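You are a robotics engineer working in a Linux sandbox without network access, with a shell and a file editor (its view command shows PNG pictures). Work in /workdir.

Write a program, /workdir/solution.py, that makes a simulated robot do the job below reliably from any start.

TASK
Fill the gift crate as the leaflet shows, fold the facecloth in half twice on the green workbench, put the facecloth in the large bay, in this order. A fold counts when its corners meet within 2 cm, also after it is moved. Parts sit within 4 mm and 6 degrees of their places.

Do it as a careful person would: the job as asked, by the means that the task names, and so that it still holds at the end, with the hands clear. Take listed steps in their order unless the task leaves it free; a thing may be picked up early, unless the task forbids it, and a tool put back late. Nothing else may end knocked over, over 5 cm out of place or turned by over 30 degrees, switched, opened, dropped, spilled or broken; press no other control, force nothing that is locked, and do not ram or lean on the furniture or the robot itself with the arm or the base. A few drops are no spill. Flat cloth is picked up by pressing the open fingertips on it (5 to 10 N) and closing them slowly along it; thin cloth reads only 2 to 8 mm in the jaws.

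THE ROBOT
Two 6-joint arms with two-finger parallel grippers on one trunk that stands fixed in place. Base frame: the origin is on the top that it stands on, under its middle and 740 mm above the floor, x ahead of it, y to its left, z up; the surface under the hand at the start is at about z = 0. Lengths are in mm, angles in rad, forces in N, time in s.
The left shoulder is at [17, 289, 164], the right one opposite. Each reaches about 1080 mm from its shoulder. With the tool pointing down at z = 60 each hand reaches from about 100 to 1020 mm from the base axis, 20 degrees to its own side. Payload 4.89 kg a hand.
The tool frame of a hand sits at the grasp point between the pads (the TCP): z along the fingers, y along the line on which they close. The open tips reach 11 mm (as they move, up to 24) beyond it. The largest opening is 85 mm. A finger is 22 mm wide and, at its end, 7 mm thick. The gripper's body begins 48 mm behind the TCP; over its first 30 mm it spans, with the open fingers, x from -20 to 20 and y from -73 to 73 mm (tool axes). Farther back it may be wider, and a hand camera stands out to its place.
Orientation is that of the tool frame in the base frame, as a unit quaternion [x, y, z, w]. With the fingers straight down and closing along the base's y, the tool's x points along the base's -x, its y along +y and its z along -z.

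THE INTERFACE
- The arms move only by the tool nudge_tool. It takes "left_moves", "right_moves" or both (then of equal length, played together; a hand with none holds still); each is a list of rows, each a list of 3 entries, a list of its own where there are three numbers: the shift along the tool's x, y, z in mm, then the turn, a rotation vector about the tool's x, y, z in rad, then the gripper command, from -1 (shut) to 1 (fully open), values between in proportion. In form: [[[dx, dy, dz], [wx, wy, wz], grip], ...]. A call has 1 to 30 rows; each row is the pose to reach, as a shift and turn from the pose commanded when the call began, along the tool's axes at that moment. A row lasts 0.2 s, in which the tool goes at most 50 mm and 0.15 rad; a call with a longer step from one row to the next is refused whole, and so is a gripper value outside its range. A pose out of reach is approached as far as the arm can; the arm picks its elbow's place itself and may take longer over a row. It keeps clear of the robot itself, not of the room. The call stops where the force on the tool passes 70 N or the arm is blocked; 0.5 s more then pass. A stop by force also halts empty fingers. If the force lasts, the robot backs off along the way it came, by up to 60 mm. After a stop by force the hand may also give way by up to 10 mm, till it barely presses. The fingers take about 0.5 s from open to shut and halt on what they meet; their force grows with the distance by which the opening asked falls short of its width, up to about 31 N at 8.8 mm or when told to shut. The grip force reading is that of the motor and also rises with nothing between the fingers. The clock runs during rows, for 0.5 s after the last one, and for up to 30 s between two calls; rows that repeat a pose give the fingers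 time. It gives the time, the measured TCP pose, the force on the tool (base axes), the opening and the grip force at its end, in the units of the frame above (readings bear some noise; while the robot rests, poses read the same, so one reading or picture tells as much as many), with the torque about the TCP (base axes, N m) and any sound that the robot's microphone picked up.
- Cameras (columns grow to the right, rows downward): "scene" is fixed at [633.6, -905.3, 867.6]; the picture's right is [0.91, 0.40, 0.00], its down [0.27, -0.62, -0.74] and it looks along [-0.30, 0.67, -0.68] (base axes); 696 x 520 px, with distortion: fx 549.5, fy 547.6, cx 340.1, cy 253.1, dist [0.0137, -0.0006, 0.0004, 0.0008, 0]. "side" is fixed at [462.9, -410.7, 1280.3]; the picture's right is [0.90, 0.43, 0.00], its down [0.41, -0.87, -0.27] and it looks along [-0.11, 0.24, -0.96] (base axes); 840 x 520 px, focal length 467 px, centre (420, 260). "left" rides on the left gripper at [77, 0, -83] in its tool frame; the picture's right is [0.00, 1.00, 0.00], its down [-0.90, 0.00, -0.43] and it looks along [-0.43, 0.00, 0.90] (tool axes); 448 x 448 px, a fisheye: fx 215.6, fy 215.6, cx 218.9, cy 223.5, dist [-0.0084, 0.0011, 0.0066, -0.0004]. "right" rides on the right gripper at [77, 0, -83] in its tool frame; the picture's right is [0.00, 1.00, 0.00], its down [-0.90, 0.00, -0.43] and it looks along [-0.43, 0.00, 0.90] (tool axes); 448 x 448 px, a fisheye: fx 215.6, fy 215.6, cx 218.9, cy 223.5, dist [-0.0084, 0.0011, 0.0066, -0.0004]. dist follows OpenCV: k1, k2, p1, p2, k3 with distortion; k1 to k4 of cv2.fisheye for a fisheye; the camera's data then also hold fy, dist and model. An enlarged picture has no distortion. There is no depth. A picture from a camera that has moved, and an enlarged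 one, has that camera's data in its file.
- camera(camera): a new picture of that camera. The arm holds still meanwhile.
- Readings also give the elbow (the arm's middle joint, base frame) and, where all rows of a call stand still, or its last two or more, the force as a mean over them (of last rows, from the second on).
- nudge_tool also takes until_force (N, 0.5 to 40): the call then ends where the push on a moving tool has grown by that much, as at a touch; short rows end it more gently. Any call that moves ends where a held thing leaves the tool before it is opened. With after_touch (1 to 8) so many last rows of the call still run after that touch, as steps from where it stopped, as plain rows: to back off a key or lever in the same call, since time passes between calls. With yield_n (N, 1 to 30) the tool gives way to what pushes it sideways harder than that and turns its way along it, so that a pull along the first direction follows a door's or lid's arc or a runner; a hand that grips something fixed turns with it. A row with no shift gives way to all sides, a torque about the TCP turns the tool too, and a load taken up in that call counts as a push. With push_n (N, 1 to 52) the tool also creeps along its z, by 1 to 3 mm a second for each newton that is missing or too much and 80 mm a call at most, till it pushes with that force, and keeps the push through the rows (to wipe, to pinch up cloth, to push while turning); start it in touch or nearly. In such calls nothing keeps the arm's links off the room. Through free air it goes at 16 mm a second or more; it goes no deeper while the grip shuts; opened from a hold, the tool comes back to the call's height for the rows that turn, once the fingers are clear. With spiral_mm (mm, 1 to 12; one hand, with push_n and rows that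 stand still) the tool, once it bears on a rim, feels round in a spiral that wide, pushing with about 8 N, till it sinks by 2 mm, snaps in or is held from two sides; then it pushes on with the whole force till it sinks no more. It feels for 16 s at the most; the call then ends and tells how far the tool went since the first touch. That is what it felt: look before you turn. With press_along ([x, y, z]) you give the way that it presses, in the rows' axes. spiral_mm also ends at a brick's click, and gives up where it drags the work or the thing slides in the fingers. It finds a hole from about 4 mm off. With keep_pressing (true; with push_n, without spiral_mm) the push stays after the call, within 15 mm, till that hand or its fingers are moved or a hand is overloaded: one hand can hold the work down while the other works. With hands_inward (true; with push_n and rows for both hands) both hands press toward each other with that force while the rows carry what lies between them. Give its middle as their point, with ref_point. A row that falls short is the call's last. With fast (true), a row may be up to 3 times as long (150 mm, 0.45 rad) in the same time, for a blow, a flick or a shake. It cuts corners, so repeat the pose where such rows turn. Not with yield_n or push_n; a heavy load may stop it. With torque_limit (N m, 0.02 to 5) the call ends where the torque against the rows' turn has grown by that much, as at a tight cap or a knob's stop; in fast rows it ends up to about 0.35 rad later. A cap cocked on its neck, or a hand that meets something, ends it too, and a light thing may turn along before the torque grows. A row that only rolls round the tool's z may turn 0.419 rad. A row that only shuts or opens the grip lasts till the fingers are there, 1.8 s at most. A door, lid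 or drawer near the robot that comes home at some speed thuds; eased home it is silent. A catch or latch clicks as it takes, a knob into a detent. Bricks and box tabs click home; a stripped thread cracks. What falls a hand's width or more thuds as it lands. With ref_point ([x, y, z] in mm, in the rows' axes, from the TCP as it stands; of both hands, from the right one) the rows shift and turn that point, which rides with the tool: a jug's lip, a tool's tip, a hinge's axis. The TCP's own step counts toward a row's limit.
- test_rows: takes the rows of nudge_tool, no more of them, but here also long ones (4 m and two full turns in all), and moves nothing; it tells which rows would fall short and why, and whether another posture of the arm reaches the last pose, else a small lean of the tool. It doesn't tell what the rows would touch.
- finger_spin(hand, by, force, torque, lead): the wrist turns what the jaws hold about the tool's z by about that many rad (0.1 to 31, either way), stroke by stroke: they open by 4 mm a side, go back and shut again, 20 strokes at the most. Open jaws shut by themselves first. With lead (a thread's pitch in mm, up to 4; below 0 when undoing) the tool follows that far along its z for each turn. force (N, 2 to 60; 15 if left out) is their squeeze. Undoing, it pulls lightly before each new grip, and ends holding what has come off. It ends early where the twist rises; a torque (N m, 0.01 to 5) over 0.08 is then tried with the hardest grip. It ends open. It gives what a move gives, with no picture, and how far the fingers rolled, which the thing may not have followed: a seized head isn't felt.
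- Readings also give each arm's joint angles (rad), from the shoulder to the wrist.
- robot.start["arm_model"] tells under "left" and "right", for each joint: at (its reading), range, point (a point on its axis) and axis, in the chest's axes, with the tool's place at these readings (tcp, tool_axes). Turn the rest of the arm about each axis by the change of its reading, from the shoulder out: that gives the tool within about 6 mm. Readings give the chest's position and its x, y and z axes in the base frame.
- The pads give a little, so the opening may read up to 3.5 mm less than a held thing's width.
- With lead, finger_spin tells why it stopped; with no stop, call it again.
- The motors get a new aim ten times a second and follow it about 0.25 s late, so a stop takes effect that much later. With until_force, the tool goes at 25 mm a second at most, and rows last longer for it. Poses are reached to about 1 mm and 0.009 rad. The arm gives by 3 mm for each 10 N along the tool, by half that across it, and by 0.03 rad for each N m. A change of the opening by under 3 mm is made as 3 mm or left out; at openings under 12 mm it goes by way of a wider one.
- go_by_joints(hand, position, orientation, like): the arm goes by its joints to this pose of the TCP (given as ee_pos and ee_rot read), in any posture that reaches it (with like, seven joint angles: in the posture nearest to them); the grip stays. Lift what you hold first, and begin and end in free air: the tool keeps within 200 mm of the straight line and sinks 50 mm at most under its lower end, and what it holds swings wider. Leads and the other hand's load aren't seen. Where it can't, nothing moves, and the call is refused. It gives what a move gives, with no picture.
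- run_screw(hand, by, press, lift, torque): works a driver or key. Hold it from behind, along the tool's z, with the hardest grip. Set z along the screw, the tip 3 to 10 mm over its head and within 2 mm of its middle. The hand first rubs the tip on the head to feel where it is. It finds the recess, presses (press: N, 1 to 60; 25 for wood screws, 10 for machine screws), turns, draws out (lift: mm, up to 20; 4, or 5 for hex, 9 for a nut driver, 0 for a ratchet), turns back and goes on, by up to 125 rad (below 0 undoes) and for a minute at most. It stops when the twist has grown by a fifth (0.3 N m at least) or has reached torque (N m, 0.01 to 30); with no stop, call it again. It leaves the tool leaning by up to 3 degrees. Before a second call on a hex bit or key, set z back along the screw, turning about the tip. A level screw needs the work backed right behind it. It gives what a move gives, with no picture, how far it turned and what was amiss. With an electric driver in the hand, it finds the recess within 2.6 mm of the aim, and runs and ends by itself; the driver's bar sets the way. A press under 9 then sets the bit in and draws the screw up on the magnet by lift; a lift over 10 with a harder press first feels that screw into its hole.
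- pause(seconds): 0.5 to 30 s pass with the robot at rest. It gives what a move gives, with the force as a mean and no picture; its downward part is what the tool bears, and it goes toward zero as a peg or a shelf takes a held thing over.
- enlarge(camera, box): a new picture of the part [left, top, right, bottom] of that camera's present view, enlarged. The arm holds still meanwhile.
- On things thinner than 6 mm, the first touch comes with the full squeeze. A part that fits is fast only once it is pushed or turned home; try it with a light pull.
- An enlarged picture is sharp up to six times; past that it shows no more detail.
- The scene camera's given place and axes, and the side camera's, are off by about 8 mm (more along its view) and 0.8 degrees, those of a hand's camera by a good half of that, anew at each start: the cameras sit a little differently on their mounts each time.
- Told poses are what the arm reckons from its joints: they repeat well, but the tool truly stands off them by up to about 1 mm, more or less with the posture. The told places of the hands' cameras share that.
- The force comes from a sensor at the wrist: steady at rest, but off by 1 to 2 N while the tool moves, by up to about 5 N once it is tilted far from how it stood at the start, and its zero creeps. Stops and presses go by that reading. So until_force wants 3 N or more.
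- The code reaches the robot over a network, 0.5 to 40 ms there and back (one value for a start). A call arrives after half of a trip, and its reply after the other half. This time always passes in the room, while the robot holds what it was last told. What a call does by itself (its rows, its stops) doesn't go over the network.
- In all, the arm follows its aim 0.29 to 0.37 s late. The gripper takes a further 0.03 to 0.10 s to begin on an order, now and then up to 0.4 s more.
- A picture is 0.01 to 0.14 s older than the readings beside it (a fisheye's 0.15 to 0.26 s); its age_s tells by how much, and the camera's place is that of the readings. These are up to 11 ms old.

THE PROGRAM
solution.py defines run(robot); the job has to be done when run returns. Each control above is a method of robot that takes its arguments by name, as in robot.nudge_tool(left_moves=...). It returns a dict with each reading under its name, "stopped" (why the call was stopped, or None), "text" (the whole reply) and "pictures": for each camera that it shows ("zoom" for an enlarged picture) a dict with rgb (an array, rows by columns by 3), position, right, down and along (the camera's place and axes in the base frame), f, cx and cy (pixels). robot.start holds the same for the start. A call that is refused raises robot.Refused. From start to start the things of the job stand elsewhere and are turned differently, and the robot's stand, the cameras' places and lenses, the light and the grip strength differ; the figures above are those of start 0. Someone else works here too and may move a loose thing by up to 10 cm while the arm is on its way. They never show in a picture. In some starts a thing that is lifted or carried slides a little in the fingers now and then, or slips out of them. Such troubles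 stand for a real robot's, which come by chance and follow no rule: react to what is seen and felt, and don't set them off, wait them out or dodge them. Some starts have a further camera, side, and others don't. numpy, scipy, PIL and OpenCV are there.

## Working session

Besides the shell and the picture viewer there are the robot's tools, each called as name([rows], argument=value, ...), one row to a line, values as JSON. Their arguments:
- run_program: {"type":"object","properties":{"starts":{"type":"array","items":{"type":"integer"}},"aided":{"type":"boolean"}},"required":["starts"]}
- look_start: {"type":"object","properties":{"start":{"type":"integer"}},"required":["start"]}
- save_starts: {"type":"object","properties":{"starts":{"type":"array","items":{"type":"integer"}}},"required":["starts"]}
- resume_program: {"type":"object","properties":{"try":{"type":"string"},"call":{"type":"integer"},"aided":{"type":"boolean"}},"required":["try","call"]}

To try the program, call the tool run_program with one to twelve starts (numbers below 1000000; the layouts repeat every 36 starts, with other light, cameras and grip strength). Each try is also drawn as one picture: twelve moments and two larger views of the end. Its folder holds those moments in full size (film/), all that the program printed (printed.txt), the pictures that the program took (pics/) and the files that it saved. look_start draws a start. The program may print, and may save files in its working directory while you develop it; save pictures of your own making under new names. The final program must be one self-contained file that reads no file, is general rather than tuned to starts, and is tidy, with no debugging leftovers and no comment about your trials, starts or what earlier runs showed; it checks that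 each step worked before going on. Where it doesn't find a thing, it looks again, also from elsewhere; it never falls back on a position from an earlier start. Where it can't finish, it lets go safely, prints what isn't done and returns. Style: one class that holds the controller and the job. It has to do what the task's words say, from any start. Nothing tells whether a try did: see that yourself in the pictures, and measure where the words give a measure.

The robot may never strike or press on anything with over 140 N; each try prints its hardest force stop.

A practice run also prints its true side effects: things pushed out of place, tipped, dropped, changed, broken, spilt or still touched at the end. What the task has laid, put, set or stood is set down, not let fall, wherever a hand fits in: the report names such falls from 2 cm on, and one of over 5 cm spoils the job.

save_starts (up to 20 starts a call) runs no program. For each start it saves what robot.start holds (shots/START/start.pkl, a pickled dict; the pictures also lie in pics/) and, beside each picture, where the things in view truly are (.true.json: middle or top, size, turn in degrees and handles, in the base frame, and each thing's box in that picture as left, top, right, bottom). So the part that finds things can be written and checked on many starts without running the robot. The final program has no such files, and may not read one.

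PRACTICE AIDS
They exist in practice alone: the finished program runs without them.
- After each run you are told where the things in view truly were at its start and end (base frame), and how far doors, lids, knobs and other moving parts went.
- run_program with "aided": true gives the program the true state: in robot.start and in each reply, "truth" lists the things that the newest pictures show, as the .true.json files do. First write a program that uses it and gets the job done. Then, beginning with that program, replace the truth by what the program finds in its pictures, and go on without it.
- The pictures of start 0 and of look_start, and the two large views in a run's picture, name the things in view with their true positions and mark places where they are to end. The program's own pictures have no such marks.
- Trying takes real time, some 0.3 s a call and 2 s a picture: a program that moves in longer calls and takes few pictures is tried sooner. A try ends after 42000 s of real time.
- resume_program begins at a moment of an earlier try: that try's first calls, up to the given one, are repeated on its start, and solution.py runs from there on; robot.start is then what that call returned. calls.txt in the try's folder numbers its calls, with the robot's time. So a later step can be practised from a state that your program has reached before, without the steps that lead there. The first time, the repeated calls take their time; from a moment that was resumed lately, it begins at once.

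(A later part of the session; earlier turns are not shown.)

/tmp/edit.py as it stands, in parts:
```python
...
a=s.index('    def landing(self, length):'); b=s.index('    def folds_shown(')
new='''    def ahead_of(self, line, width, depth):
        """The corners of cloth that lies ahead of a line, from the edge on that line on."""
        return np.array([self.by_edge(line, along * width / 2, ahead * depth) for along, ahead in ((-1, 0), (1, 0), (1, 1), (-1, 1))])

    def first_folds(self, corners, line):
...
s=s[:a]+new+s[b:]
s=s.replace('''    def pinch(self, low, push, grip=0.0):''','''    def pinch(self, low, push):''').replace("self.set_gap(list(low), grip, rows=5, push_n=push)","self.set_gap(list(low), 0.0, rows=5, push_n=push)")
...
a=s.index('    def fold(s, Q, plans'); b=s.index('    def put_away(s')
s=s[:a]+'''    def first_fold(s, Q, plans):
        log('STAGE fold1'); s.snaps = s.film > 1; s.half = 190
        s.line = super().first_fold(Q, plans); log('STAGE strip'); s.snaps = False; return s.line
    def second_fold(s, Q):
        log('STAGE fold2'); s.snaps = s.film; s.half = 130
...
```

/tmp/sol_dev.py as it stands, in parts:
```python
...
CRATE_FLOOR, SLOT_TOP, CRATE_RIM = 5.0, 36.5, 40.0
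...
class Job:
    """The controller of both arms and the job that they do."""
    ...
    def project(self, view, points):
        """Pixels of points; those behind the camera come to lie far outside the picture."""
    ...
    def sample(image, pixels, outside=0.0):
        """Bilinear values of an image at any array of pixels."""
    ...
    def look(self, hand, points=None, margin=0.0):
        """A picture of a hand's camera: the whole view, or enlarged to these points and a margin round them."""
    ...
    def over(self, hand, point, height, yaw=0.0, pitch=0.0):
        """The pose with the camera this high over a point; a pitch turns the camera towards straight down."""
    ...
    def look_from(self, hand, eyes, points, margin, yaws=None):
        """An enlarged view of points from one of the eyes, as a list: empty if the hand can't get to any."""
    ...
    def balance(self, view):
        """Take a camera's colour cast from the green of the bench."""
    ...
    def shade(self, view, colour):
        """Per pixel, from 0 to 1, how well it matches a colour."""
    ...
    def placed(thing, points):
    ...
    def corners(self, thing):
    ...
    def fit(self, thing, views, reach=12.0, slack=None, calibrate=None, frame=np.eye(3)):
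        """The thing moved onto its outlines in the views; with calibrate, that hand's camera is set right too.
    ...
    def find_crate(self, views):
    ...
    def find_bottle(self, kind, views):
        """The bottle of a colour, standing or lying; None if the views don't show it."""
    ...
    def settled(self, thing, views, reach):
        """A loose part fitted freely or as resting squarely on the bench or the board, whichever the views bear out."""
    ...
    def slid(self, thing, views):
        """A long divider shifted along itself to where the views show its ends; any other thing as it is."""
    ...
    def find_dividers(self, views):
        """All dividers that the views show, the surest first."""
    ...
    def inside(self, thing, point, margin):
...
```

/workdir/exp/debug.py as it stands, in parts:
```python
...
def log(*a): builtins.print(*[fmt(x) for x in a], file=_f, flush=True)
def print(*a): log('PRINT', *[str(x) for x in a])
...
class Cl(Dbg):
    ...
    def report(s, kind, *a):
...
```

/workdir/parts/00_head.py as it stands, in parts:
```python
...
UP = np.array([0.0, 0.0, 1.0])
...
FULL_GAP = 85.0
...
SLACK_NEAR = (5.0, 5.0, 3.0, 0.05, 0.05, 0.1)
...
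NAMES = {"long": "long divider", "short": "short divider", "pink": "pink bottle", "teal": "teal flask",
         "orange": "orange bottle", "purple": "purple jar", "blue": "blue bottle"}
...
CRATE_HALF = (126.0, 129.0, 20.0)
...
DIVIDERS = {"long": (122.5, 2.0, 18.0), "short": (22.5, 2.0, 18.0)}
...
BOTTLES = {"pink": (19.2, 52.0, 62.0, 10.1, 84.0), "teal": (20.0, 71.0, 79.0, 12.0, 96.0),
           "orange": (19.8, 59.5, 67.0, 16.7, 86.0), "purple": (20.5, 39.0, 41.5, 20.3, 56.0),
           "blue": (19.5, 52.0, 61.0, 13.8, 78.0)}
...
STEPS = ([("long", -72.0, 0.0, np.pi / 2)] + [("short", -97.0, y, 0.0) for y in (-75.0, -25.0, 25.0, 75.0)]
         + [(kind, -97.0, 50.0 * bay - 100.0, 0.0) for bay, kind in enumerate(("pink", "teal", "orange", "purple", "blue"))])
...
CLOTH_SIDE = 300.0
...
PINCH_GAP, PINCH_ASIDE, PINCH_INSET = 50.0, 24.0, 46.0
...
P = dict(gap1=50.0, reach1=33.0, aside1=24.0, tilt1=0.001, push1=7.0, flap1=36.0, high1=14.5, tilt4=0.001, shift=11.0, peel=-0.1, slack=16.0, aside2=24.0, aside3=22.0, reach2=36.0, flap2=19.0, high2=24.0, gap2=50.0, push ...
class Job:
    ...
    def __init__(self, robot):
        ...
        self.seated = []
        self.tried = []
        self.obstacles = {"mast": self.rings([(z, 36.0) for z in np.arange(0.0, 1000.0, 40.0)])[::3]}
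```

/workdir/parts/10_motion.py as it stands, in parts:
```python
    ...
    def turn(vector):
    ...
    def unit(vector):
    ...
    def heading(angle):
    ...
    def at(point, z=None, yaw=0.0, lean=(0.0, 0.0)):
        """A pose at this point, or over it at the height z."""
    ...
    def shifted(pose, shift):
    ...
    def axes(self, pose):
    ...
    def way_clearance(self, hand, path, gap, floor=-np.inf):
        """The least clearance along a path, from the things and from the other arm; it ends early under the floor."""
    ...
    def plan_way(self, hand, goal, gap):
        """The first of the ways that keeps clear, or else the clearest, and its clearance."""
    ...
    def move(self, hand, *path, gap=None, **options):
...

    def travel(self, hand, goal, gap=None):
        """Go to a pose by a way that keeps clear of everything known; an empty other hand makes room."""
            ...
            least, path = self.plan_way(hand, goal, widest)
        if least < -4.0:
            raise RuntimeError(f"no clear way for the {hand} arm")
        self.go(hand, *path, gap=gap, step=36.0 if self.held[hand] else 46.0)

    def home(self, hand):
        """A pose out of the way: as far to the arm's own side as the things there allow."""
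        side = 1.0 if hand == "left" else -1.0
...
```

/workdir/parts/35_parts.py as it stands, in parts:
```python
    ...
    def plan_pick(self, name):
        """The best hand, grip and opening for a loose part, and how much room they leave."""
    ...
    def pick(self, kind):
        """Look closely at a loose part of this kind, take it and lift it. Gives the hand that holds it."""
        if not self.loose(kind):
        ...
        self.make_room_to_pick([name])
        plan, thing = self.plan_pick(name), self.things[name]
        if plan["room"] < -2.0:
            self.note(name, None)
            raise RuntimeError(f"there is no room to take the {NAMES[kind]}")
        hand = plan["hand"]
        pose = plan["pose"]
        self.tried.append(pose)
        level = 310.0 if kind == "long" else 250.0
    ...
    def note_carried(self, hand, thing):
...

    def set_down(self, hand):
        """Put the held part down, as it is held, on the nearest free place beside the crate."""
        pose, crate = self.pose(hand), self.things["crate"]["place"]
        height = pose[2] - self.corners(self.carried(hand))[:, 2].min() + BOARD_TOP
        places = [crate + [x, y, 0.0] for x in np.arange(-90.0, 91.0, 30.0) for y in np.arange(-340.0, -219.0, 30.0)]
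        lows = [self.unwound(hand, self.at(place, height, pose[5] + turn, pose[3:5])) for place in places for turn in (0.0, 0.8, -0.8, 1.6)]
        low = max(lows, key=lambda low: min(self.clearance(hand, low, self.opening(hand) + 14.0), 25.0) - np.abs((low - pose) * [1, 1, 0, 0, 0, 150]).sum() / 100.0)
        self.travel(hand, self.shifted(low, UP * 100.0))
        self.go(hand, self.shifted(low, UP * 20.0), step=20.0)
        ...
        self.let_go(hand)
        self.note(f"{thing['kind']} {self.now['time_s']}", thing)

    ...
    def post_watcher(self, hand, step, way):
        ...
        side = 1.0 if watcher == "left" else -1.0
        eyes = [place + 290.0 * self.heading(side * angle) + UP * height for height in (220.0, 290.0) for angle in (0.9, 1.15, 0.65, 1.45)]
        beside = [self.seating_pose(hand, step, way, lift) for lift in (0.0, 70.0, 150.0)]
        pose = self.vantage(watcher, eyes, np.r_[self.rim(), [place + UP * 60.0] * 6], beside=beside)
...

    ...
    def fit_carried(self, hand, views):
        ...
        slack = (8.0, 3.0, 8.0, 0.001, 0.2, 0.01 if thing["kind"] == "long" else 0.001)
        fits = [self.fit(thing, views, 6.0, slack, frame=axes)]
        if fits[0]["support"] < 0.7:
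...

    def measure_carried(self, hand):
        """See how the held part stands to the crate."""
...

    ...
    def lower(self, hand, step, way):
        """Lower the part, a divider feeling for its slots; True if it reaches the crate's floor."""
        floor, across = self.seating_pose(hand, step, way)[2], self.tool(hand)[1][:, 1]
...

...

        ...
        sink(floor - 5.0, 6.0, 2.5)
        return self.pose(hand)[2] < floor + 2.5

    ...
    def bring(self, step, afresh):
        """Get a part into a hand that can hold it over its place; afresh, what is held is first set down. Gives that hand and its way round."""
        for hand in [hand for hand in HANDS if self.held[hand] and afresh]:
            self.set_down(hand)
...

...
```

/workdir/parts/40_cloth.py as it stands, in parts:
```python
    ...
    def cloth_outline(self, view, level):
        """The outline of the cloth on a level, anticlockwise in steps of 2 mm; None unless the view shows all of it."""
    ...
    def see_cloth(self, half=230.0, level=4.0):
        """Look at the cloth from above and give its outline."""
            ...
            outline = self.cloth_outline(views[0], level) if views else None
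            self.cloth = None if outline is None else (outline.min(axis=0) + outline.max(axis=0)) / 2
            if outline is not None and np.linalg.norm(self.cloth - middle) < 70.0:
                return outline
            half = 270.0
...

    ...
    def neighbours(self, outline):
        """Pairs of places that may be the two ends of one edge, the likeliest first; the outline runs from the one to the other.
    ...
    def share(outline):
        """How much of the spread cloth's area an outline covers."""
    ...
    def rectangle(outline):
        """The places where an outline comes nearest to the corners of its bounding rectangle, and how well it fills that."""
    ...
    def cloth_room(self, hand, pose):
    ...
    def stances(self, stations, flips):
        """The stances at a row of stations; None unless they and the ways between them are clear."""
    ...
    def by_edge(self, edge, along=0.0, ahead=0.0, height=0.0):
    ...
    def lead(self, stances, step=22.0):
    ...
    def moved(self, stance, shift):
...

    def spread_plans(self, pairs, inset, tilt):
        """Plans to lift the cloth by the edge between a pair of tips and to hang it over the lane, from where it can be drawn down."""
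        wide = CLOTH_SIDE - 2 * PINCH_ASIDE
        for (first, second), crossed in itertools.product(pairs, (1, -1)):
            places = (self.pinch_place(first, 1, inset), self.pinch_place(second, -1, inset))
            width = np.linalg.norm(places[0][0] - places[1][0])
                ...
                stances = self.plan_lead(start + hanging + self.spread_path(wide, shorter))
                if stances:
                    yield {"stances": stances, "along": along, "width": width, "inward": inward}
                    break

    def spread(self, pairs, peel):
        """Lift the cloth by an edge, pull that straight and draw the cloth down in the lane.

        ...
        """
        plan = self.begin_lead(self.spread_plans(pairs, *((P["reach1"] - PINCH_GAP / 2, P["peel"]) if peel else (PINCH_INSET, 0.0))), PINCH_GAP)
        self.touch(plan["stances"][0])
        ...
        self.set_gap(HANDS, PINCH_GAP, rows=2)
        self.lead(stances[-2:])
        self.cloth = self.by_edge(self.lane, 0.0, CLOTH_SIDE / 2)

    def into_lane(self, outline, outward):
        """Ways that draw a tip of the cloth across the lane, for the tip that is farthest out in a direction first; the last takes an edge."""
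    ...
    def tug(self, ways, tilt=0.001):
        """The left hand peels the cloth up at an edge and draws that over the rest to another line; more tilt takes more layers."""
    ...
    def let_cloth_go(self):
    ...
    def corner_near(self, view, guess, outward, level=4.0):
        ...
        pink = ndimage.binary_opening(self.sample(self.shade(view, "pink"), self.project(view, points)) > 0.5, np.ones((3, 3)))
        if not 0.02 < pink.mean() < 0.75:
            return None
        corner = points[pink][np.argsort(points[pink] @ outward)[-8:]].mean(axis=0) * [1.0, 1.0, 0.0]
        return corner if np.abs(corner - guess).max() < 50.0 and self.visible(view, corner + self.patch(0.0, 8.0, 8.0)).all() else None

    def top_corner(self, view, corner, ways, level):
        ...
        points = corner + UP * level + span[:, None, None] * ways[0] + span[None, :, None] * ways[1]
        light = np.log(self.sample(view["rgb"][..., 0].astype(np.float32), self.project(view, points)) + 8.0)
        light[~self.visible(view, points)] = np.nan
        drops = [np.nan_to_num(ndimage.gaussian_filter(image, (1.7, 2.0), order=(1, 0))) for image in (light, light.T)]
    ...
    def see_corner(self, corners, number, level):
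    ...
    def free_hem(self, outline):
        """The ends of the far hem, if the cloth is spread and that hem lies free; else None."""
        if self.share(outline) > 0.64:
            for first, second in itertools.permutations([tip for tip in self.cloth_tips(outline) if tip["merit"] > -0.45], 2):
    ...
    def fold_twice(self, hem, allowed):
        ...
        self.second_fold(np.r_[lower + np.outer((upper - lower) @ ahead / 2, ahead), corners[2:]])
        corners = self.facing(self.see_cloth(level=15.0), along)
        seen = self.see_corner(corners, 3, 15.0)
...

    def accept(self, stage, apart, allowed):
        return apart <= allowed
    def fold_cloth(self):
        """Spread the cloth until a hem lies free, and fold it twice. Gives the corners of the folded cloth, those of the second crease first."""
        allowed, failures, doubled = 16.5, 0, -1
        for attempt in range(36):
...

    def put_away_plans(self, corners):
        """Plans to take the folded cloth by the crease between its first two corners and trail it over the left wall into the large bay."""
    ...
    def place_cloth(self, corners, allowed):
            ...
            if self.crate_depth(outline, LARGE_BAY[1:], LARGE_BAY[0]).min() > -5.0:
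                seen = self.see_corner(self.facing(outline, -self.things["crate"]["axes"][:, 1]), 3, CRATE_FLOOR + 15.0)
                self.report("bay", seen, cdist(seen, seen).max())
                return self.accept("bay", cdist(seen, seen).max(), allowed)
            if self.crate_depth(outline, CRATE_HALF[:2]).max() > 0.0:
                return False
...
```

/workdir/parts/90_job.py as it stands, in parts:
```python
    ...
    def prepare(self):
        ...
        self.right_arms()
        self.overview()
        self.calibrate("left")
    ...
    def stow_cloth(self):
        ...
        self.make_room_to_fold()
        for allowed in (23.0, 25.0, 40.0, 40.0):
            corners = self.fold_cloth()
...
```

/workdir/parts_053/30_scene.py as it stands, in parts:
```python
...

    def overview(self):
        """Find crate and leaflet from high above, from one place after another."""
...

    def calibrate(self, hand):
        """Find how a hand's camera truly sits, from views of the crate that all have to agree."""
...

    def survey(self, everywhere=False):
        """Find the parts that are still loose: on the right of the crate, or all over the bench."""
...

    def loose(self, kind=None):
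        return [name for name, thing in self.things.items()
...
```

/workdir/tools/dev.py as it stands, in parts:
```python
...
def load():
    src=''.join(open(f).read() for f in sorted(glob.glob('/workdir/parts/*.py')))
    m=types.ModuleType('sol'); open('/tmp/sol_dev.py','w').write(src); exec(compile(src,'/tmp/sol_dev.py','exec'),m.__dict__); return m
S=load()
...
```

```bash
cd /workdir; rm -rf parts_054; cp -r parts parts_054; python3 - <<'E'
import re
def sub(f,a,b,n=1):
    p='/workdir/parts/'+f; s=open(p).read(); assert s.count(a)>=1,(f,a[:60]); assert n!=1 or s.count(a)==1,(f,a[:60],s.count(a)); open(p,'w').write(s.replace(a,b))
def between(f,a,b,new):
    p='/workdir/parts/'+f; s=open(p).read(); i=s.index(a); k=s.index(b,i); open(p,'w').write(s[:i]+new+s[k:])

# ---- scene
between('30_scene.py','    def overview(self):','    def calibrate(', '''    def overview(self, names):
        """Find the crate, the leaflet or both from high above, from one place after another."""
        finders = {name: find for name, find in (("crate", self.find_crate), ("leaflet", self.find_leaflet)) if name in names}
        for hand, eye in (("left", (490.0, 120.0)), ("left", (600.0, -20.0)), ("right", (520.0, -250.0)), ("left", (450.0, 300.0))):
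            if self.held[hand]:
                continue
            pose = self.pose(hand)
            self.move(hand, self.at(pose, max(pose[2], 430.0), pose[5]))
            self.travel(hand, self.over(hand, eye, 540.0, 0.0, 0.3), gap=FULL_GAP)
            view = self.look(hand)
            self.balance(view)
            self.widen_bench(view)
            for name in list(finders):
                thing = finders[name]([view])
                if thing["support"] > 0.45:
                    self.note(name, thing)
                    del finders[name]
            if not finders:
                return
        raise RuntimeError(f"the {next(iter(finders))} was not found")

    def find_crate_again(self, hand):
        eyes = [self.things["crate"]["place"] + [30.0, y, 560.0] for y in (0.0, -80.0, 80.0)]
        for view in self.look_from(hand, eyes, self.rim(), 170.0):
            crate = self.find_crate([view])
            if crate["support"] > 0.45:
                self.note("crate", crate)
                return
        self.overview(["crate"])

''')
between('30_scene.py','    def survey(','    def loose(', '''    def survey(self):
        """Find the parts that are still loose: on the right of the crate from above, then from the sides, then all over the bench."""
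        rounds = (((-330.0, 290.0, 230.0), (("right", -110.0, -60.0, 540.0), ("right", 140.0, 70.0, 540.0), ("right", 90.0, -130.0, 540.0))),
                  ((-290.0, 220.0, 170.0), (("right", 40.0, -240.0, 380.0), ("right", 210.0, -40.0, 400.0), ("right", 30.0, 210.0, 400.0))),
                  ((0.0, 260.0, 260.0), (("right", -10.0, -100.0, 540.0), ("left", 150.0, 30.0, 540.0), ("left", -20.0, 130.0, 540.0))),
                  ((330.0, 290.0, 230.0), (("left", -70.0, 90.0, 540.0), ("left", 140.0, -70.0, 540.0))))
        doubted = self.loose()
        for (aside, half_x, half_y), stations in rounds:
            middle, views = np.array([470.0, self.things["crate"]["place"][1] + aside, 0.0]), []
            for hand, *eye in stations:
                eye = middle + eye + self.chance.uniform(-20.0, 20.0, 3)
                eyes = [eye - [out, inward, lower] for lower in (0.0, 60.0) for inward in (0.0, 80.0) for out in (0.0, 60.0)]
                views += self.look_from(hand, eyes, self.patch(middle + UP * 20.0, half_x, half_y), 20.0)
            for view in views:
                self.widen_bench(view)
            while doubted:
                name = doubted.pop()
                if self.fit(self.things[name], views, 4.0, SLACK_NEAR)["support"] < 0.45:
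                    self.note(name, None)
            self.add_parts(views)
            if not self.missing():
                return

    def missing(self):
        """The kinds of the parts that are neither in their places nor known to lie loose."""
        kinds = [step[0] for step in STEPS if step not in self.seated]
        for name in self.loose():
            if self.things[name]["kind"] in kinds:
                kinds.remove(self.things[name]["kind"])
        return kinds

    def add_parts(self, views):
        found = [self.find_bottle(kind, views) for kind in self.missing() if kind in BOTTLES]
        if any(kind in DIVIDERS for kind in self.missing()):
            known = [self.goal(step) for step in self.seated] + [self.things[name] for name in self.loose()]
            found += [thing for thing in self.find_dividers(views) if not any(self.inside(other, thing["place"], 8.0) for other in known)]
        for thing in found:
            if thing and thing["kind"] in self.missing():
                self.note_loose(self.settled(thing, views, 8.0))

    def note_loose(self, thing):
        self.note(next(name for name in (f"{thing['kind']} {number}" for number in itertools.count()) if name not in self.things), thing)

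''')
sub('90_job.py','self.overview()','self.overview(["crate", "leaflet"])')
sub('00_head.py','        self.tried = []\n','        self.tried = []\n        self.least_share = 0.64\n        self.chance = np.random.default_rng(0)\n')

# ---- parts
sub('35_parts.py','''        """Look closely at a loose part of this kind, take it and lift it. Gives the hand that holds it."""''','''        """Take a loose part of this kind, after setting aside what leaves no room for that. Gives the hand that holds it."""''')
between('35_parts.py','''        plan, thing = self.plan_pick(name), self.things[name]''','''        self.tried.append(pose)''','''        for other in sorted(self.loose(), key=lambda other: cdist(self.obstacles[other][::5], self.obstacles[name][::5]).min())[1:4]:
            if self.plan_pick(name)["room"] < -2.0 < self.plan_pick(other)["room"]:
                self.set_down(self.lift(other), aside=True)
        if self.plan_pick(name)["room"] < -2.0:
            self.note(name, None)
            raise RuntimeError(f"there is no room to take the {NAMES[kind]}")
        return self.lift(name)

    def lift(self, name):
        """Look closely at a loose part, take it and lift it. Gives the hand that holds it."""
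        plan, thing = self.plan_pick(name), self.things[name]
        hand, pose, kind = plan["hand"], plan["pose"], thing["kind"]
''')
sub('35_parts.py','''                    self.note(name, None)
                    self.survey()
''','''                    self.note(name, None)
                    self.survey()
''')
sub('35_parts.py','''    def set_down(self, hand):
        """Put the held part down, as it is held, on the nearest free place beside the crate."""''','''    def set_down(self, hand, aside=False):
        """Put the held part down, as it is held, on the nearest free place beside the crate, or else aside in the large bay."""''')
sub('35_parts.py','''        places = [crate + [x, y, 0.0] for x in np.arange(-90.0, 91.0, 30.0) for y in np.arange(-340.0, -219.0, 30.0)]
''','''        places = [crate + [x, y, 0.0] for x in np.arange(-90.0, 91.0, 30.0) for y in np.arange(-340.0, -219.0, 30.0)]
        if aside and self.held[hand]["kind"] != "long":
            places = [self.placed(self.things["crate"], [60.0, y, 0.0]) for y in (-70.0, 0.0, 70.0)]
''')
sub('35_parts.py','''self.note(f"{thing['kind']} {self.now['time_s']}", thing)''','self.note_loose(thing)')
sub('35_parts.py','''        eyes = [place + 290.0 * self.heading(side * angle) + UP * height for height in (220.0, 290.0) for angle in (0.9, 1.15, 0.65, 1.45)]
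''','''        angles = (2.3, 0.9, 0.65) if step[0] == "long" else (0.9, 1.15, 0.65, 1.45)
        eyes = [place + far * self.heading(side * angle) + UP * height for far, height in ((290.0, 220.0), (290.0, 290.0), (220.0, 300.0)) for angle in angles]
''')
between('35_parts.py','''        fits = [self.fit(thing, views, 6.0, slack, frame=axes)]''','''    def measure_carried''','''
        def merit(fit):
            return fit["support"] - min(np.abs(self.corners(fit) - self.corners(thing)).max() / 200.0, 0.25)

        fits = [self.fit(thing, views, 6.0, slack, frame=axes)]
        if fits[0]["support"] < 0.7:
            for sag, swing in itertools.product((0.0, 9.0), (0.0, 0.15, -0.15, 0.35, -0.35)):
                swung = self.turn(swing * axes[:, 1])
                guess = dict(thing, place=place + swung @ (thing["place"] - place) - sag * UP, axes=swung @ thing["axes"])
                fits.append(self.fit(guess, views, 12.0, slack, frame=axes))
        best = max(fits, key=merit)
        best = max((self.fit(guess, views, 3.0, slack, frame=axes) for guess in (best, self.slid(best, views))), key=merit)
        if merit(best) > 0.27:
            self.note_carried(hand, best)
        return merit(best) > 0.27

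''')
sub('35_parts.py','''        return self.pose(hand)[2] < floor + 2.5''','''        return self.pose(hand)[2] < floor + (8.0 if step[0] == "long" else 4.0)''')
sub('35_parts.py','True if it reaches the crate\'s floor."""','True if it comes to the crate\'s floor."""')

# ---- motion
sub('10_motion.py','''        if least < -4.0:
            raise RuntimeError(f"no clear way for the {hand} arm")
''','''        if least < -4.0:
            self.back_out(hand)
            least, path = self.plan_way(hand, goal, widest)
        if least < -4.0:
            raise RuntimeError(f"no clear way for the {hand} arm")
''')
sub('10_motion.py','''    def travel(self, hand, goal, gap=None):''','''    def back_out(self, hand):
        """Bring a hand that stands too near to something, or too far from its shoulder, step by step to where it has more room."""
        def room(pose):
            return min(self.way_clearance(hand, [pose, pose], self.gap[hand]), 20.0)

        steps = [size * self.unit(way) for size in (20.0, 50.0) for way in itertools.product((0, -1, 1), (0, -1, 1), (1, 0)) if any(way)]
        path = [self.pose(hand)]
        for _ in range(6):
            poses = [self.shifted(path[-1], step) for step in steps]
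            better = [pose for pose in poses[:len(poses) // 2] if room(pose) > room(path[-1]) + 1.0] or poses
            if room(max(better, key=room)) > room(path[-1]) + 1.0:
                path.append(max(better, key=room))
        self.move(hand, *path, step=20.0)

    def travel(self, hand, goal, gap=None):''')
E
sed -n '/def pick/,/def take/p' parts/35_parts.py | head -32
```

```text
    def pick(self, kind):
        """Take a loose part of this kind, after setting aside what leaves no room for that. Gives the hand that holds it."""
        if not self.loose(kind):
            self.survey()
        if not self.loose(kind):
            raise RuntimeError(f"the {NAMES[kind]} was not found")
        name = max(self.loose(kind), key=lambda name: self.plan_pick(name)["merit"])
        self.make_room_to_pick([name])
        for other in sorted(self.loose(), key=lambda other: cdist(self.obstacles[other][::5], self.obstacles[name][::5]).min())[1:4]:
            if self.plan_pick(name)["room"] < -2.0 < self.plan_pick(other)["room"]:
                self.set_down(self.lift(other), aside=True)
        if self.plan_pick(name)["room"] < -2.0:
            self.note(name, None)
            raise RuntimeError(f"there is no room to take the {NAMES[kind]}")
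        return self.lift(name)

    def lift(self, name):
        """Look closely at a loose part, take it and lift it. Gives the hand that holds it."""
        plan, thing = self.plan_pick(name), self.things[name]
        hand, pose, kind = plan["hand"], plan["pose"], thing["kind"]
        self.tried.append(pose)
        level = 310.0 if kind == "long" else 250.0
        eyes = [np.r_[thing["place"][:2], level + rise] for rise in (0.0, 60.0)]
        views = self.look_from(hand, eyes, self.corners(thing), 35.0, [pose[5], pose[5] + 1.57, pose[5] - 1.57])
        for last in (False, True):
            if last:
                self.travel(hand, self.backed(self.grip_pose(hand, thing, plan), 85.0), gap=plan["gap"])
                views.append(self.look(hand, self.corners(thing), 30.0))
            if views:
                thing = self.settled(thing, views, 8.0 if last else 12.0)
                if self.fit(thing, views[-1:], 4.0, SLACK_NEAR)["support"] < 0.45:
                    self.note(name, None)
```

```bash
cd /workdir; cat > tools/ed.py <<'E'
def sub(f,a,b,n=1):
    p='/workdir/parts/'+f; s=open(p).read(); assert s.count(a)>=1,(f,a[:60]); assert n!=1 or s.count(a)==1,(f,a[:60],s.count(a)); open(p,'w').write(s.replace(a,b))
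def between(f,a,b,new):
    p='/workdir/parts/'+f; s=open(p).read(); i=s.index(a); k=s.index(b,i); open(p,'w').write(s[:i]+new+s[k:])
E
cd tools; python3 - <<'E'
from ed import *
between('10_motion.py','    def back_out(','    def travel(','''    def back_out(self, hand):
        """Bring a hand that stands too near to something, or at the end of its reach, step by step to where it has more room."""
        def room(pose):
            return self.way_clearance(hand, [pose, pose], self.gap[hand])

        home, path = self.home(hand), [self.pose(hand)]
        while len(path) < 8 and room(path[-1]) < 15.0:
            poses = [self.shifted(path[-1], 25.0 * self.unit(way)) for way in itertools.product((0, -1, 1), (0, -1, 1), (0, 1))]
            path.append(max(poses, key=lambda pose: room(pose) - np.linalg.norm((pose - home)[:3]) / 50.0))
        self.move(hand, *path, step=20.0)

''')
sub('30_scene.py','''[eye - [out, inward, lower] for lower in (0.0, 60.0) for inward in (0.0, 80.0) for out in (0.0, 60.0)]''','''[eye - [x, y, z] for z in (0.0, 60.0) for y in (0.0, 80.0) for x in (0.0, 60.0)]''')
sub('35_parts.py','''if self.held[hand] and afresh]:''','''if self.held[hand] and (afresh or self.held[hand]["kind"] != step[0])]:''')

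# ---- cloth
sub('40_cloth.py','''        if not 0.02 < pink.mean() < 0.75:
            return None
''','''        labels = ndimage.label(pink)[0]
        pink &= labels == np.bincount(labels[pink], minlength=1).argmax()
        if not 0.02 < pink.mean() < 0.75:
            return None
''')
sub('40_cloth.py','''        light = np.log(self.sample(view["rgb"][..., 0].astype(np.float32), self.project(view, points)) + 8.0)
''','''        cloth = ndimage.binary_closing(self.shade(view, "pink") > 0.3, np.ones((7, 7)))
        light = np.log(self.sample((view["rgb"][..., 0] * (0.6 + 0.4 * cloth)).astype(np.float32), self.project(view, points)) + 8.0)
''')
sub('40_cloth.py','''                if stances:
                    yield {"stances": stances, "along": along, "width": width, "inward": inward}
''','''                if stances and all(self.cloth_room(hand, pose) > 2.0 for hand, pose in self.moved(stances[0], creep * self.unit(inward)).items()):
                    yield {"stances": stances, "along": along, "width": width, "inward": inward}
''')
sub('40_cloth.py','''    def spread_plans(self, pairs, inset, tilt):''','''    def spread_plans(self, pairs, peel):''')
sub('40_cloth.py','''        wide = CLOTH_SIDE - 2 * PINCH_ASIDE
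        for (first, second), crossed''','''        wide = CLOTH_SIDE - 2 * PINCH_ASIDE
        inset, creep, tilt = (P["reach1"] - PINCH_GAP / 2, PINCH_GAP / 2, P["peel"]) if peel else (PINCH_INSET, 0.0, 0.0)
        for (first, second), crossed''')
sub('40_cloth.py','''self.spread_plans(pairs, *((P["reach1"] - PINCH_GAP / 2, P["peel"]) if peel else (PINCH_INSET, 0.0))), PINCH_GAP)''','''self.spread_plans(pairs, peel), PINCH_GAP)''')
sub('40_cloth.py','''        self.lead(stances[-2:])
        self.cloth = self.by_edge(self.lane, 0.0, CLOTH_SIDE / 2)
''','''        self.lead(stances[-2:])
        self.cloth, self.peeled = self.by_edge(self.lane, 0.0, CLOTH_SIDE / 2), peel
''')
sub('00_head.py','        self.least_share = 0.64\n','')
sub('00_head.py','        self.cloth = None\n','        self.cloth = None\n        self.peeled = False\n')
sub('40_cloth.py','''        """The ends of the far hem, if the cloth is spread and that hem lies free; else None."""
        if self.share(outline) > 0.64:''','''        """The ends of the far hem, if the cloth is spread and that hem lies free; else None. A hem that was peeled up must have fallen flat again."""
        if self.share(outline) > (0.955 if self.peeled else 0.64):''')
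between('40_cloth.py','''        corners = self.facing(self.see_cloth(level=15.0), along)''','''    def accept(''','''        outline = self.see_cloth(level=15.0)
        corners = self.facing(outline, along)
        points = np.r_[self.see_corner(corners, 3, 15.0), lower[:1], upper[:1]]
        self.report("packet", points, cdist(points, points).max())
        if not self.accept("packet", cdist(points, points).max(), allowed + 13.0):
            self.tug(self.into_lane(outline, -along - ahead))
            return None
        return corners

''')
between('40_cloth.py','''        allowed, failures, doubled = 16.5, 0, -1''','''    def put_away_plans''','''        allowed, failures, heaps = 16.5, 0, 0
        for attempt in range(36):
            try:
                outline = self.see_cloth()
                hem = None if failures else self.free_hem(outline)
                on_crate = self.crate_depth(outline, CRATE_HALF[:2]).max() > 10.0
                heaps = heaps + 1 if self.share(outline) < 0.6 else 0
                if hem is not None:
                    heaps = 1
                    corners = self.fold_twice(hem, allowed)
                    if corners is not None:
                        return corners
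                    allowed += 0.75 if allowed < 20.0 else 3.0
                elif failures % 3 == 2 or on_crate or heaps % 6 == 5:
                    self.tug(self.into_lane(outline, self.heading(2.4 * attempt * (not on_crate) - np.pi / 2)))
                else:
                    pairs, skipped = self.neighbours(outline)[:5], max(heaps - 2, 0) // 2 % 3
                    self.spread(pairs[skipped:] + pairs[:skipped], peel=heaps > 0 and heaps % 2 == 0)
                failures = 0
            except RuntimeError as trouble:
                print("Trying again:", trouble)
                failures += 1
                self.let_cloth_go()
        raise RuntimeError("the facecloth could not be folded neatly")

''')
sub('90_job.py','(23.0, 25.0, 40.0, 40.0)','(21.5, 23.0, 26.0, 40.0)')
E
sed -n '/def see_corner/,/def see_ends/p' ../parts/40_cloth.py
```

```text
    def see_corner(self, corners, number, level):
        """A corner of the folded cloth from close above: that of its uppermost layer, and then those that stand out farthest."""
        corner, ways = corners[number], np.array([self.unit(corners[(number + step) % 4] - corners[number]) for step in (1, -1)])
        eyes = [corner + inward * ways.sum(axis=0) + UP * height for height in (225.0, 275.0) for inward in (0.0, 25.0, -25.0)]
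        for view in self.look_from("left", eyes, self.patch(corner + 10.0 * ways.sum(axis=0), 75.0, 75.0), 0.0):
            found = [self.top_corner(view, corner, ways, 1.5 * level + 3.0)]
            found += [self.corner_near(view, corner, -self.heading(angle)[:2] @ ways, level) for angle in (0.4, np.pi / 4, np.pi / 2 - 0.4)]
            if all(point is not None for point in found):
                return np.array(found)
        self.cloth = None
        raise RuntimeError("the facecloth does not lie as it did")

    def see_ends(self, hands, ends, level, within):
```

```bash
cd /workdir/tools; python3 - <<'E'
from ed import *
sub('40_cloth.py','''                seen = self.see_corner(self.facing(outline, -self.things["crate"]["axes"][:, 1]), 3, CRATE_FLOOR + 15.0)
                self.report("bay", seen, cdist(seen, seen).max())
                return self.accept("bay", cdist(seen, seen).max(), allowed)
''','''                corners = self.facing(outline, -self.things["crate"]["axes"][:, 1])
                try:
                    seen = self.see_corner(corners, 3, CRATE_FLOOR + 15.0)
                except RuntimeError:
                    return self.rectangle(outline)[1] > 0.86
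                self.report("bay", seen, cdist(seen, seen).max())
                return self.accept("bay", cdist(seen, seen).max(), allowed)
''')
E
cat > t_top3.py <<'E'
from t_d2 import *
import os,itertools,importlib
def old():
    src=''.join(open(f).read() for f in sorted(glob.glob('/workdir/parts_054/*.py'))); m=types.ModuleType('o'); exec(src,m.__dict__); return m
O=old()
for run in sorted(glob.glob('/workdir/runs/05[34]_start*')):
    s=int(run.split('start')[1]); L=open(run+'/log.txt').read().split('\n'); stage=None
    for l in L:
        if l.startswith('STAGE'): stage=l.split()[1]
        if l.startswith('CLOTH see') and stage in('away','fold2'):
            n=int(l.split()[2][1:]); K=np.array(eval(l.split()[7]),float)
            if not os.path.exists(run+'/v%03d.pkl'%(n+1)): continue
            j,V=ld(s,(n,n+1),run.split('/')[3][:3]); lev=20. if stage=='away' else 15.
            o=j.cloth_outline(V[0],16.)
            if o is None or not .19<j.share(o)<.32 or j.eye(V[1])[0][2]>330: stage=None; continue
            C=j.rectangle(o)[0]; k=np.linalg.norm((C-K.mean(0))[:,:2],axis=1).argmin()
            r=[]
            for M in (O,S):
                q=M.Job.__new__(M.Job); q.__dict__.update(j.__dict__); q.look_from=lambda *a:[V[1]]
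                try: seen=q.see_corner(C,k,lev); top=K[K[:,2].argmax()]; r.append('seen %2d toperr %s'%(S.cdist(seen,seen).max(),(seen[0]-top)[:2].round()))
                except RuntimeError: r.append('None')
            print(s,stage,'true %d'%S.cdist(K[:,:2],K[:,:2]).max(),'fill %.2f'%j.rectangle(o)[1],'|',r[0],'|',r[1] if r[1]!=r[0] else '='); stage=None
E
python3 t_top3.py
```

```text
1 fold2 true 180 fill 0.91 | seen 29 toperr [-157.  -47.] | =
1 away true 178 fill 0.91 | seen 17 toperr [-105.  117.] | =
13 fold2 true 10 fill 0.97 | seen  6 toperr [ 1. -2.] | =
13 away true 18 fill 0.95 | seen 17 toperr [-2. -0.] | =
17 fold2 true 18 fill 0.94 | seen  2 toperr [-1. -2.] | =
17 away true 23 fill 0.95 | seen  2 toperr [-1. -0.] | seen  2 toperr [-1. -1.]
24 fold2 true 60 fill 0.90 | seen 23 toperr [-3. -1.] | seen 23 toperr [-3. -0.]
24 away true 59 fill 0.91 | seen 22 toperr [-3.  0.] | seen 22 toperr [-3.  2.]
25 fold2 true 17 fill 0.97 | seen 12 toperr [ 2. -1.] | =
25 away true 18 fill 0.96 | seen  8 toperr [ 2. -2.] | =
33 fold2 true 16 fill 0.96 | seen 13 toperr [-2.  0.] | =
33 away true 18 fill 0.94 | seen  9 toperr [-3.  2.] | seen 10 toperr [-3.  2.]
35 fold2 true 25 fill 0.96 | seen 25 toperr [ 3. -1.] | =
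35 away true 27 fill 0.91 | seen 24 toperr [-0. -2.] | =
6 fold2 true 20 fill 0.94 | seen 17 toperr [1. 1.] | =
6 away true 26 fill 0.94 | seen 24 toperr [1. 1.] | seen 24 toperr [1. 3.]
7 fold2 true 17 fill 0.94 | seen 16 toperr [1. 3.] | =
7 away true 15 fill 0.94 | seen  5 toperr [ 2. -0.] | =
10 fold2 true 12 fill 0.95 | seen  4 toperr [ 4. -2.] | =
13 fold2 true 17 fill 0.94 | seen 18 toperr [2. 0.] | =
13 away true 22 fill 0.96 | seen 22 toperr [-2. -1.] | =
14 fold2 true 18 fill 0.95 | seen 20 toperr [0. 1.] | =
14 away true 11 fill 0.94 | seen  3 toperr [-1.  2.] | seen  2 toperr [-1.  1.]
17 fold2 true 15 fill 0.95 | seen  7 toperr [-0. -1.] | seen  7 toperr [-1. -3.]
17 away true 14 fill 0.95 | seen  1 toperr [-0.  0.] | =
2 fold2 true 10 fill 0.96 | seen  5 toperr [-1. -5.] | =
2 away true 9 fill 0.95 | seen 63 toperr [-4.  1.] | seen  3 toperr [-4.  1.]
20 fold2 true 27 fill 0.94 | seen  3 toperr [-0. -1.] | =
20 fold2 true 21 fill 0.94 | seen 15 toperr [-1. -1.] | seen 14 toperr [-0.  1.]
20 away true 23 fill 0.93 | None | =
20 fold2 true 20 fill 0.95 | seen 20 toperr [1. 1.] | =
20 away true 15 fill 0.95 | seen  4 toperr [-1. 10.] | seen  4 toperr [-0. 10.]
21 fold2 true 16 fill 0.93 | seen  5 toperr [ 1. -4.] | seen  6 toperr [ 1. -3.]
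21 fold2 true 25 fill 0.94 | seen 25 toperr [2. 0.] | =
21 away true 14 fill 0.95 | seen 15 toperr [-1.  0.] | =
24 fold2 true 20 fill 0.96 | seen 18 toperr [-1.  0.] | =
24 fold2 true 16 fill 0.95 | seen  3 toperr [-1. -0.] | =
24 away true 10 fill 0.96 | None | seen  8 toperr [-0. -0.]
27 fold2 true 19 fill 0.96 | seen  3 toperr [-1. -4.] | seen  2 toperr [-0. -3.]
27 away true 12 fill 0.96 | seen  3 toperr [-3. -2.] | =
30 fold2 true 16 fill 0.96 | seen  9 toperr [4. 4.] | =
30 away true 14 fill 0.96 | seen  8 toperr [2. 1.] | =
37 fold2 true 15 fill 0.96 | seen  6 toperr [ 2. -2.] | =
37 away true 17 fill 0.95 | seen  5 toperr [-7. -3.] | seen  4 toperr [-6. -3.]
```

```bash
cd /workdir/tools; for s in 13 20 21 24; do grep '"kind": "packet"' ../runs/054_start$s/log.txt | python3 -c "
import sys,json
for l in sys.stdin:
    r=json.loads(l[7:]); print($s,r['v'],[[round(x) for x in p] for p in r['own']])"; done; cat cv.py
```

```text
13 165 [[297, 311, 21], [293, 307, 3], [293, 307, 9], [282, 320, 16]]
20 145 [[277, 295, 8], [296, 308, 8], [283, 292, 3], [271, 297, 20]]
20 162 [[273, 295, 19], [270, 307, 3], [271, 316, 8], [263, 307, 14]]
20 185 [[262, 305, 3], [257, 318, 22], [253, 323, 15], [260, 314, 11]]
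21 240 [[252, 195, 8], [268, 199, 8], [264, 189, 3], [252, 199, 26]]
21 266 [[249, 191, 8], [239, 194, 11], [264, 188, 21], [253, 183, 3]]
24 155 [[283, 251, 10], [291, 253, 7], [302, 246, 3], [303, 252, 22]]
24 173 [[278, 237, 26], [274, 236, 13], [281, 238, 8], [289, 230, 3]]
from dev import *
# cv.py ncols scale run:id,id ...  views with the true cloth corners marked
ims=[]
for a in sys.argv[3:]:
    r,ids=a.split(':'); run='/workdir/runs/'+r; s=int(r.split('start')[1].split('_')[0]); j=job(s%36 if s>=40 else s)
    for i in ids.split(','):
        v=pickle.load(open(run+'/v%03d.pkl'%int(i),'rb')); j.mount=v['mount']; im=bgr(v).copy()
        T=v['truth']['things'] if isinstance(v['truth'],dict) else v['truth']
        for t in T:
            if 'facecloth' in t['name']:
                for k,p in enumerate(j.project(v,np.array(t['own_corners'],float))): cv2.circle(im,tuple(p.astype(int).tolist()),3,(255,0,0),-1); cv2.putText(im,str(k),tuple((p+5).astype(int).tolist()),0,.5,(255,0,0),1)
        cv2.putText(im,'%d v%s'%(s,i),(3,16),0,.55,(0,0,255),2); ims.append(im)
montage(ims,int(sys.argv[1]),'/workdir/view/a.png',float(sys.argv[2])); print(ims[0].shape)
```

```bash
cd /workdir/tools; rm -f ../view/a.png; python3 cv.py 4 0.7 054_start13:165 054_start20:162 054_start21:266 054_start24:155 054_start20:185 054_start24:173 054_start21:265 054_start20:161
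```

```text
(448, 448, 3)
```

View /workdir/view/a.png

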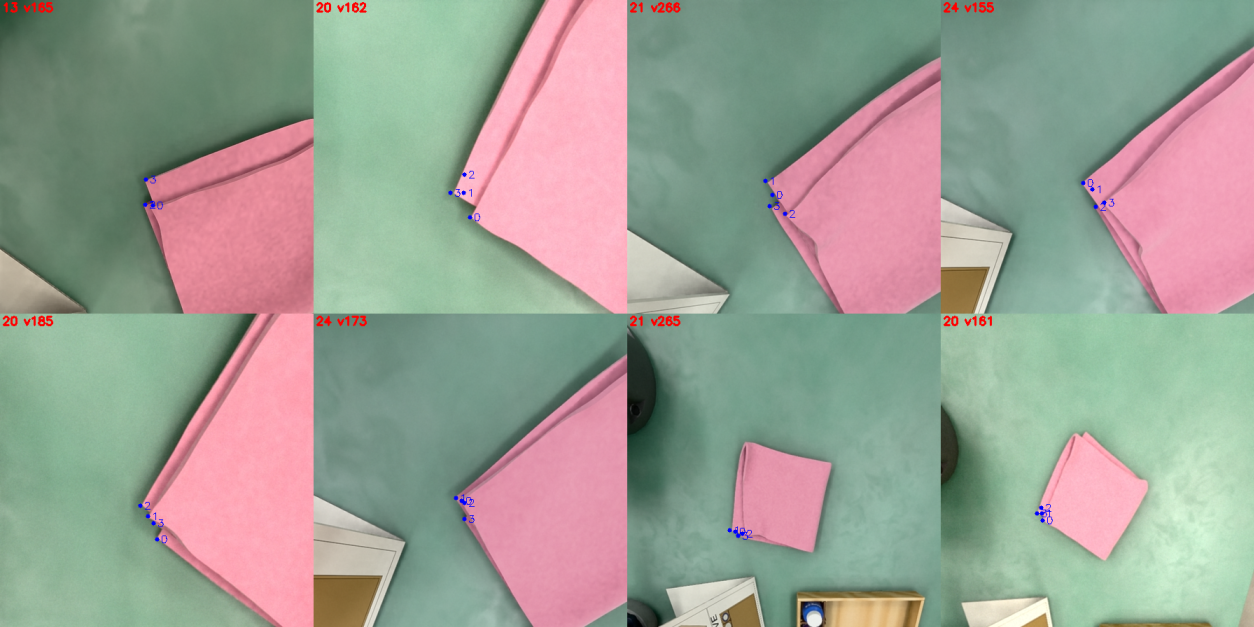

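```bash
cd /workdir/tools; cat > t_pl.py <<'E'
import re,json,glob,sys,numpy as np,itertools
for run in sorted(glob.glob('/workdir/runs/%s_start*'%sys.argv[1])):
    L=open(run+'/log.txt').read().split('\n'); on=False
    for l in L:
        if l.startswith('STAGE'): on=l.split()[1]=='fold2'; G=[]; F=None
        if on and l.startswith('  jaws') or on and l.startswith('  lead') and G:
            g=re.findall(r'\] ([\d.]+)(?: |$)',l); G.append('/'.join(g))
            if F is None: F=[eval(x) for x in re.findall(r'(\[[^\]]*\])',l)]
        if l.startswith('REPORT'):
            r=json.loads(l[7:])
            if not r['own']: continue
            K=np.array(r['own'],float); d=r['data']
            if r['kind']=='strip':
                lo=np.array(d[0]); al=(lo[1]-lo[0])[:2]; al/=np.linalg.norm(al)
                A,D=min(((a,b) for a in range(4) for b in ((a+1)%4,(a-1)%4)),key=lambda p:np.linalg.norm((K[list(p)]-lo)[:,:2],axis=1).sum()+3*K[list(p),2].sum())
                B=[k for k in ((A+1)%4,(A-1)%4) if k!=D][0]; C=6-A-B-D; far=(K[C]-K[D])[:2]@al
            if r['kind']=='packet':
                c,dd=[(K[k]-K[A])[:2]@al for k in (C,D)]
                print(run.split('/')[3],'far %3d C %3d D %3d pleat %3d zD %2d'%(far,c,dd,dd-c-21.3-far,K[D,2]),G[:4],'z',F[0][2],F[2][2],'lean',F[0][3:5],F[2][3:5])
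E
python3 t_pl.py '05[34]'
```

```text
053_start1 far -24 C   8 D 136 pleat 130 zD 44 ['6.7/7.2', '6.5/2.9', '6.5/2.9', '6.5/2.9'] z 28.4 28.8 lean [-0.17, 0.35] [0.25, 0.16]
053_start13 far -19 C -10 D  -4 pleat   3 zD 29 ['5.2/8.5', '4.8/8.0', '4.8/8.0', '4.8/8.0'] z 30.3 28.9 lean [0.01, 0.29] [0.39, 0.03]
053_start17 far -19 C -14 D -11 pleat   1 zD 24 ['10.1/8.2', '10.1/7.4', '10.1/7.4', '10.1/7.4'] z 29.9 27.7 lean [-0.05, 0.28] [0.1, 0.23]
053_start24 far -14 C -18 D  -2 pleat   8 zD 31 ['6.4/8.0', '6.4/7.6', '6.4/7.6', '6.4/7.6'] z 28.5 30.4 lean [-0.09, 0.28] [0.21, 0.2]
053_start25 far -25 C  -5 D -12 pleat  -2 zD 24 ['12.4/7.8', '12.1/7.1', '12.1/7.1', '12.1/7.1'] z 28.4 29.3 lean [0.03, 0.29] [0.39, 0.01]
053_start33 far -20 C -12 D -13 pleat  -1 zD 28 ['8.1/7.6', '7.6/7.3', '7.6/7.3', '7.6/7.3'] z 27.7 28.3 lean [0.04, 0.24] [0.2, 0.21]
053_start35 far -18 C -11 D  13 pleat  22 zD 21 ['8.7/6.5', '8.7/3.4', '8.7/3.4', '8.7/3.4'] z 29.4 28.7 lean [-0.1, 0.37] [0.27, 0.11]
053_start6 far -16 C -16 D  -8 pleat   3 zD 17 ['4.5/8.4', '4.5/7.2', '4.5/7.2', '4.5/7.2'] z 28.8 27.9 lean [-0.05, 0.29] [0.1, 0.23]
053_start7 far -22 C -13 D -12 pleat   2 zD 20 ['10.4/8.3', '9.9/8.0', '10.4/8.0', '9.6/8.0'] z 29.7 29.3 lean [-0.46, 0.22] [0.15, 0.25]
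054_start10 far -19 C -12 D  -9 pleat   1 zD 29 ['8.4/8.7', '8.1/8.1', '8.1/8.1', '8.1/8.1'] z 27.8 27.7 lean [0.05, 0.25] [0.19, 0.21]
054_start13 far -13 C -15 D   2 pleat   9 zD 21 ['7.5/7.2', '4.0/6.8', '4.0/6.8', '4.0/6.8'] z 27.9 28.0 lean [-0.04, 0.29] [0.24, 0.17]
054_start14 far -16 C -17 D -12 pleat   0 zD 26 ['8.1/8.8', '7.3/8.1', '7.3/8.1', '7.3/8.1'] z 27.9 29.0 lean [0.09, 0.28] [0.39, -0.05]
054_start17 far -21 C -14 D -11 pleat   2 zD 20 ['6.6/7.4', '6.2/7.0', '6.2/7.0', '6.6/7.0'] z 29.3 28.5 lean [-0.25, 0.29] [-0.1, 0.27]
054_start2 far -21 C  -8 D  -9 pleat   0 zD 26 ['10.4/8.0', '10.4/7.6', '10.4/7.6', '10.4/7.6'] z 28.9 28.5 lean [-0.06, 0.29] [0.24, 0.17]
054_start20 far -26 C  -6 D -12 pleat  -1 zD 20 ['7.3/7.3', '6.8/6.8', '6.8/6.8', '6.8/6.8'] z 26.9 30.2 lean [0.12, 0.22] [0.39, 0.08]
054_start20 far -18 C  -5 D   9 pleat  11 zD 19 ['10.8/6.8', '10.5/6.5', '10.5/6.5', '10.5/6.5'] z 27.6 29.6 lean [0.01, 0.28] [0.39, 0.03]
054_start20 far -15 C -17 D -11 pleat   0 zD 22 ['11.1/8.1', '11.1/7.3', '11.1/7.3', '11.1/7.3'] z 28.0 30.5 lean [0.02, 0.29] [0.39, 0.02]
054_start21 far -18 C -12 D -13 pleat  -3 zD 26 ['9.2/8.4', '9.2/7.9', '9.2/7.9', '9.2/7.9'] z 29.0 28.8 lean [0.04, 0.24] [0.19, 0.22]
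054_start21 far -17 C -16 D   9 pleat  21 zD 21 ['11.5/6.0', '11.5/4.8', '11.5/4.8', '12.0/4.3'] z 28.0 30.6 lean [0.05, 0.24] [0.2, 0.21]
054_start24 far -18 C -19 D   0 pleat  16 zD 22 ['10.8/7.2', '10.4/3.6', '10.4/3.6', '10.4/3.6'] z 27.1 28.4 lean [0.05, 0.25] [0.21, 0.21]
054_start24 far -19 C -15 D -12 pleat   2 zD 26 ['8.4/8.4', '8.4/8.0', '8.4/8.0', '8.4/8.0'] z 28.0 28.3 lean [0.05, 0.25] [0.2, 0.21]
054_start27 far -19 C -19 D -17 pleat   0 zD 23 ['6.4/8.0', '6.4/7.2', '6.4/7.2', '6.4/7.2'] z 28.8 28.2 lean [-0.13, 0.36] [0.26, 0.13]
054_start30 far -14 C -16 D  -9 pleat   0 zD 26 ['6.8/6.8', '5.9/6.5', '5.9/6.5', '5.9/6.5'] z 28.5 28.2 lean [0.01, 0.29] [0.27, 0.12]
054_start37 far -17 C -15 D -13 pleat  -2 zD 28 ['10.1/7.3', '10.1/6.6', '10.1/6.6', '10.1/6.6'] z 28.4 27.0 lean [-0.21, 0.46] [0.16, 0.2]
```

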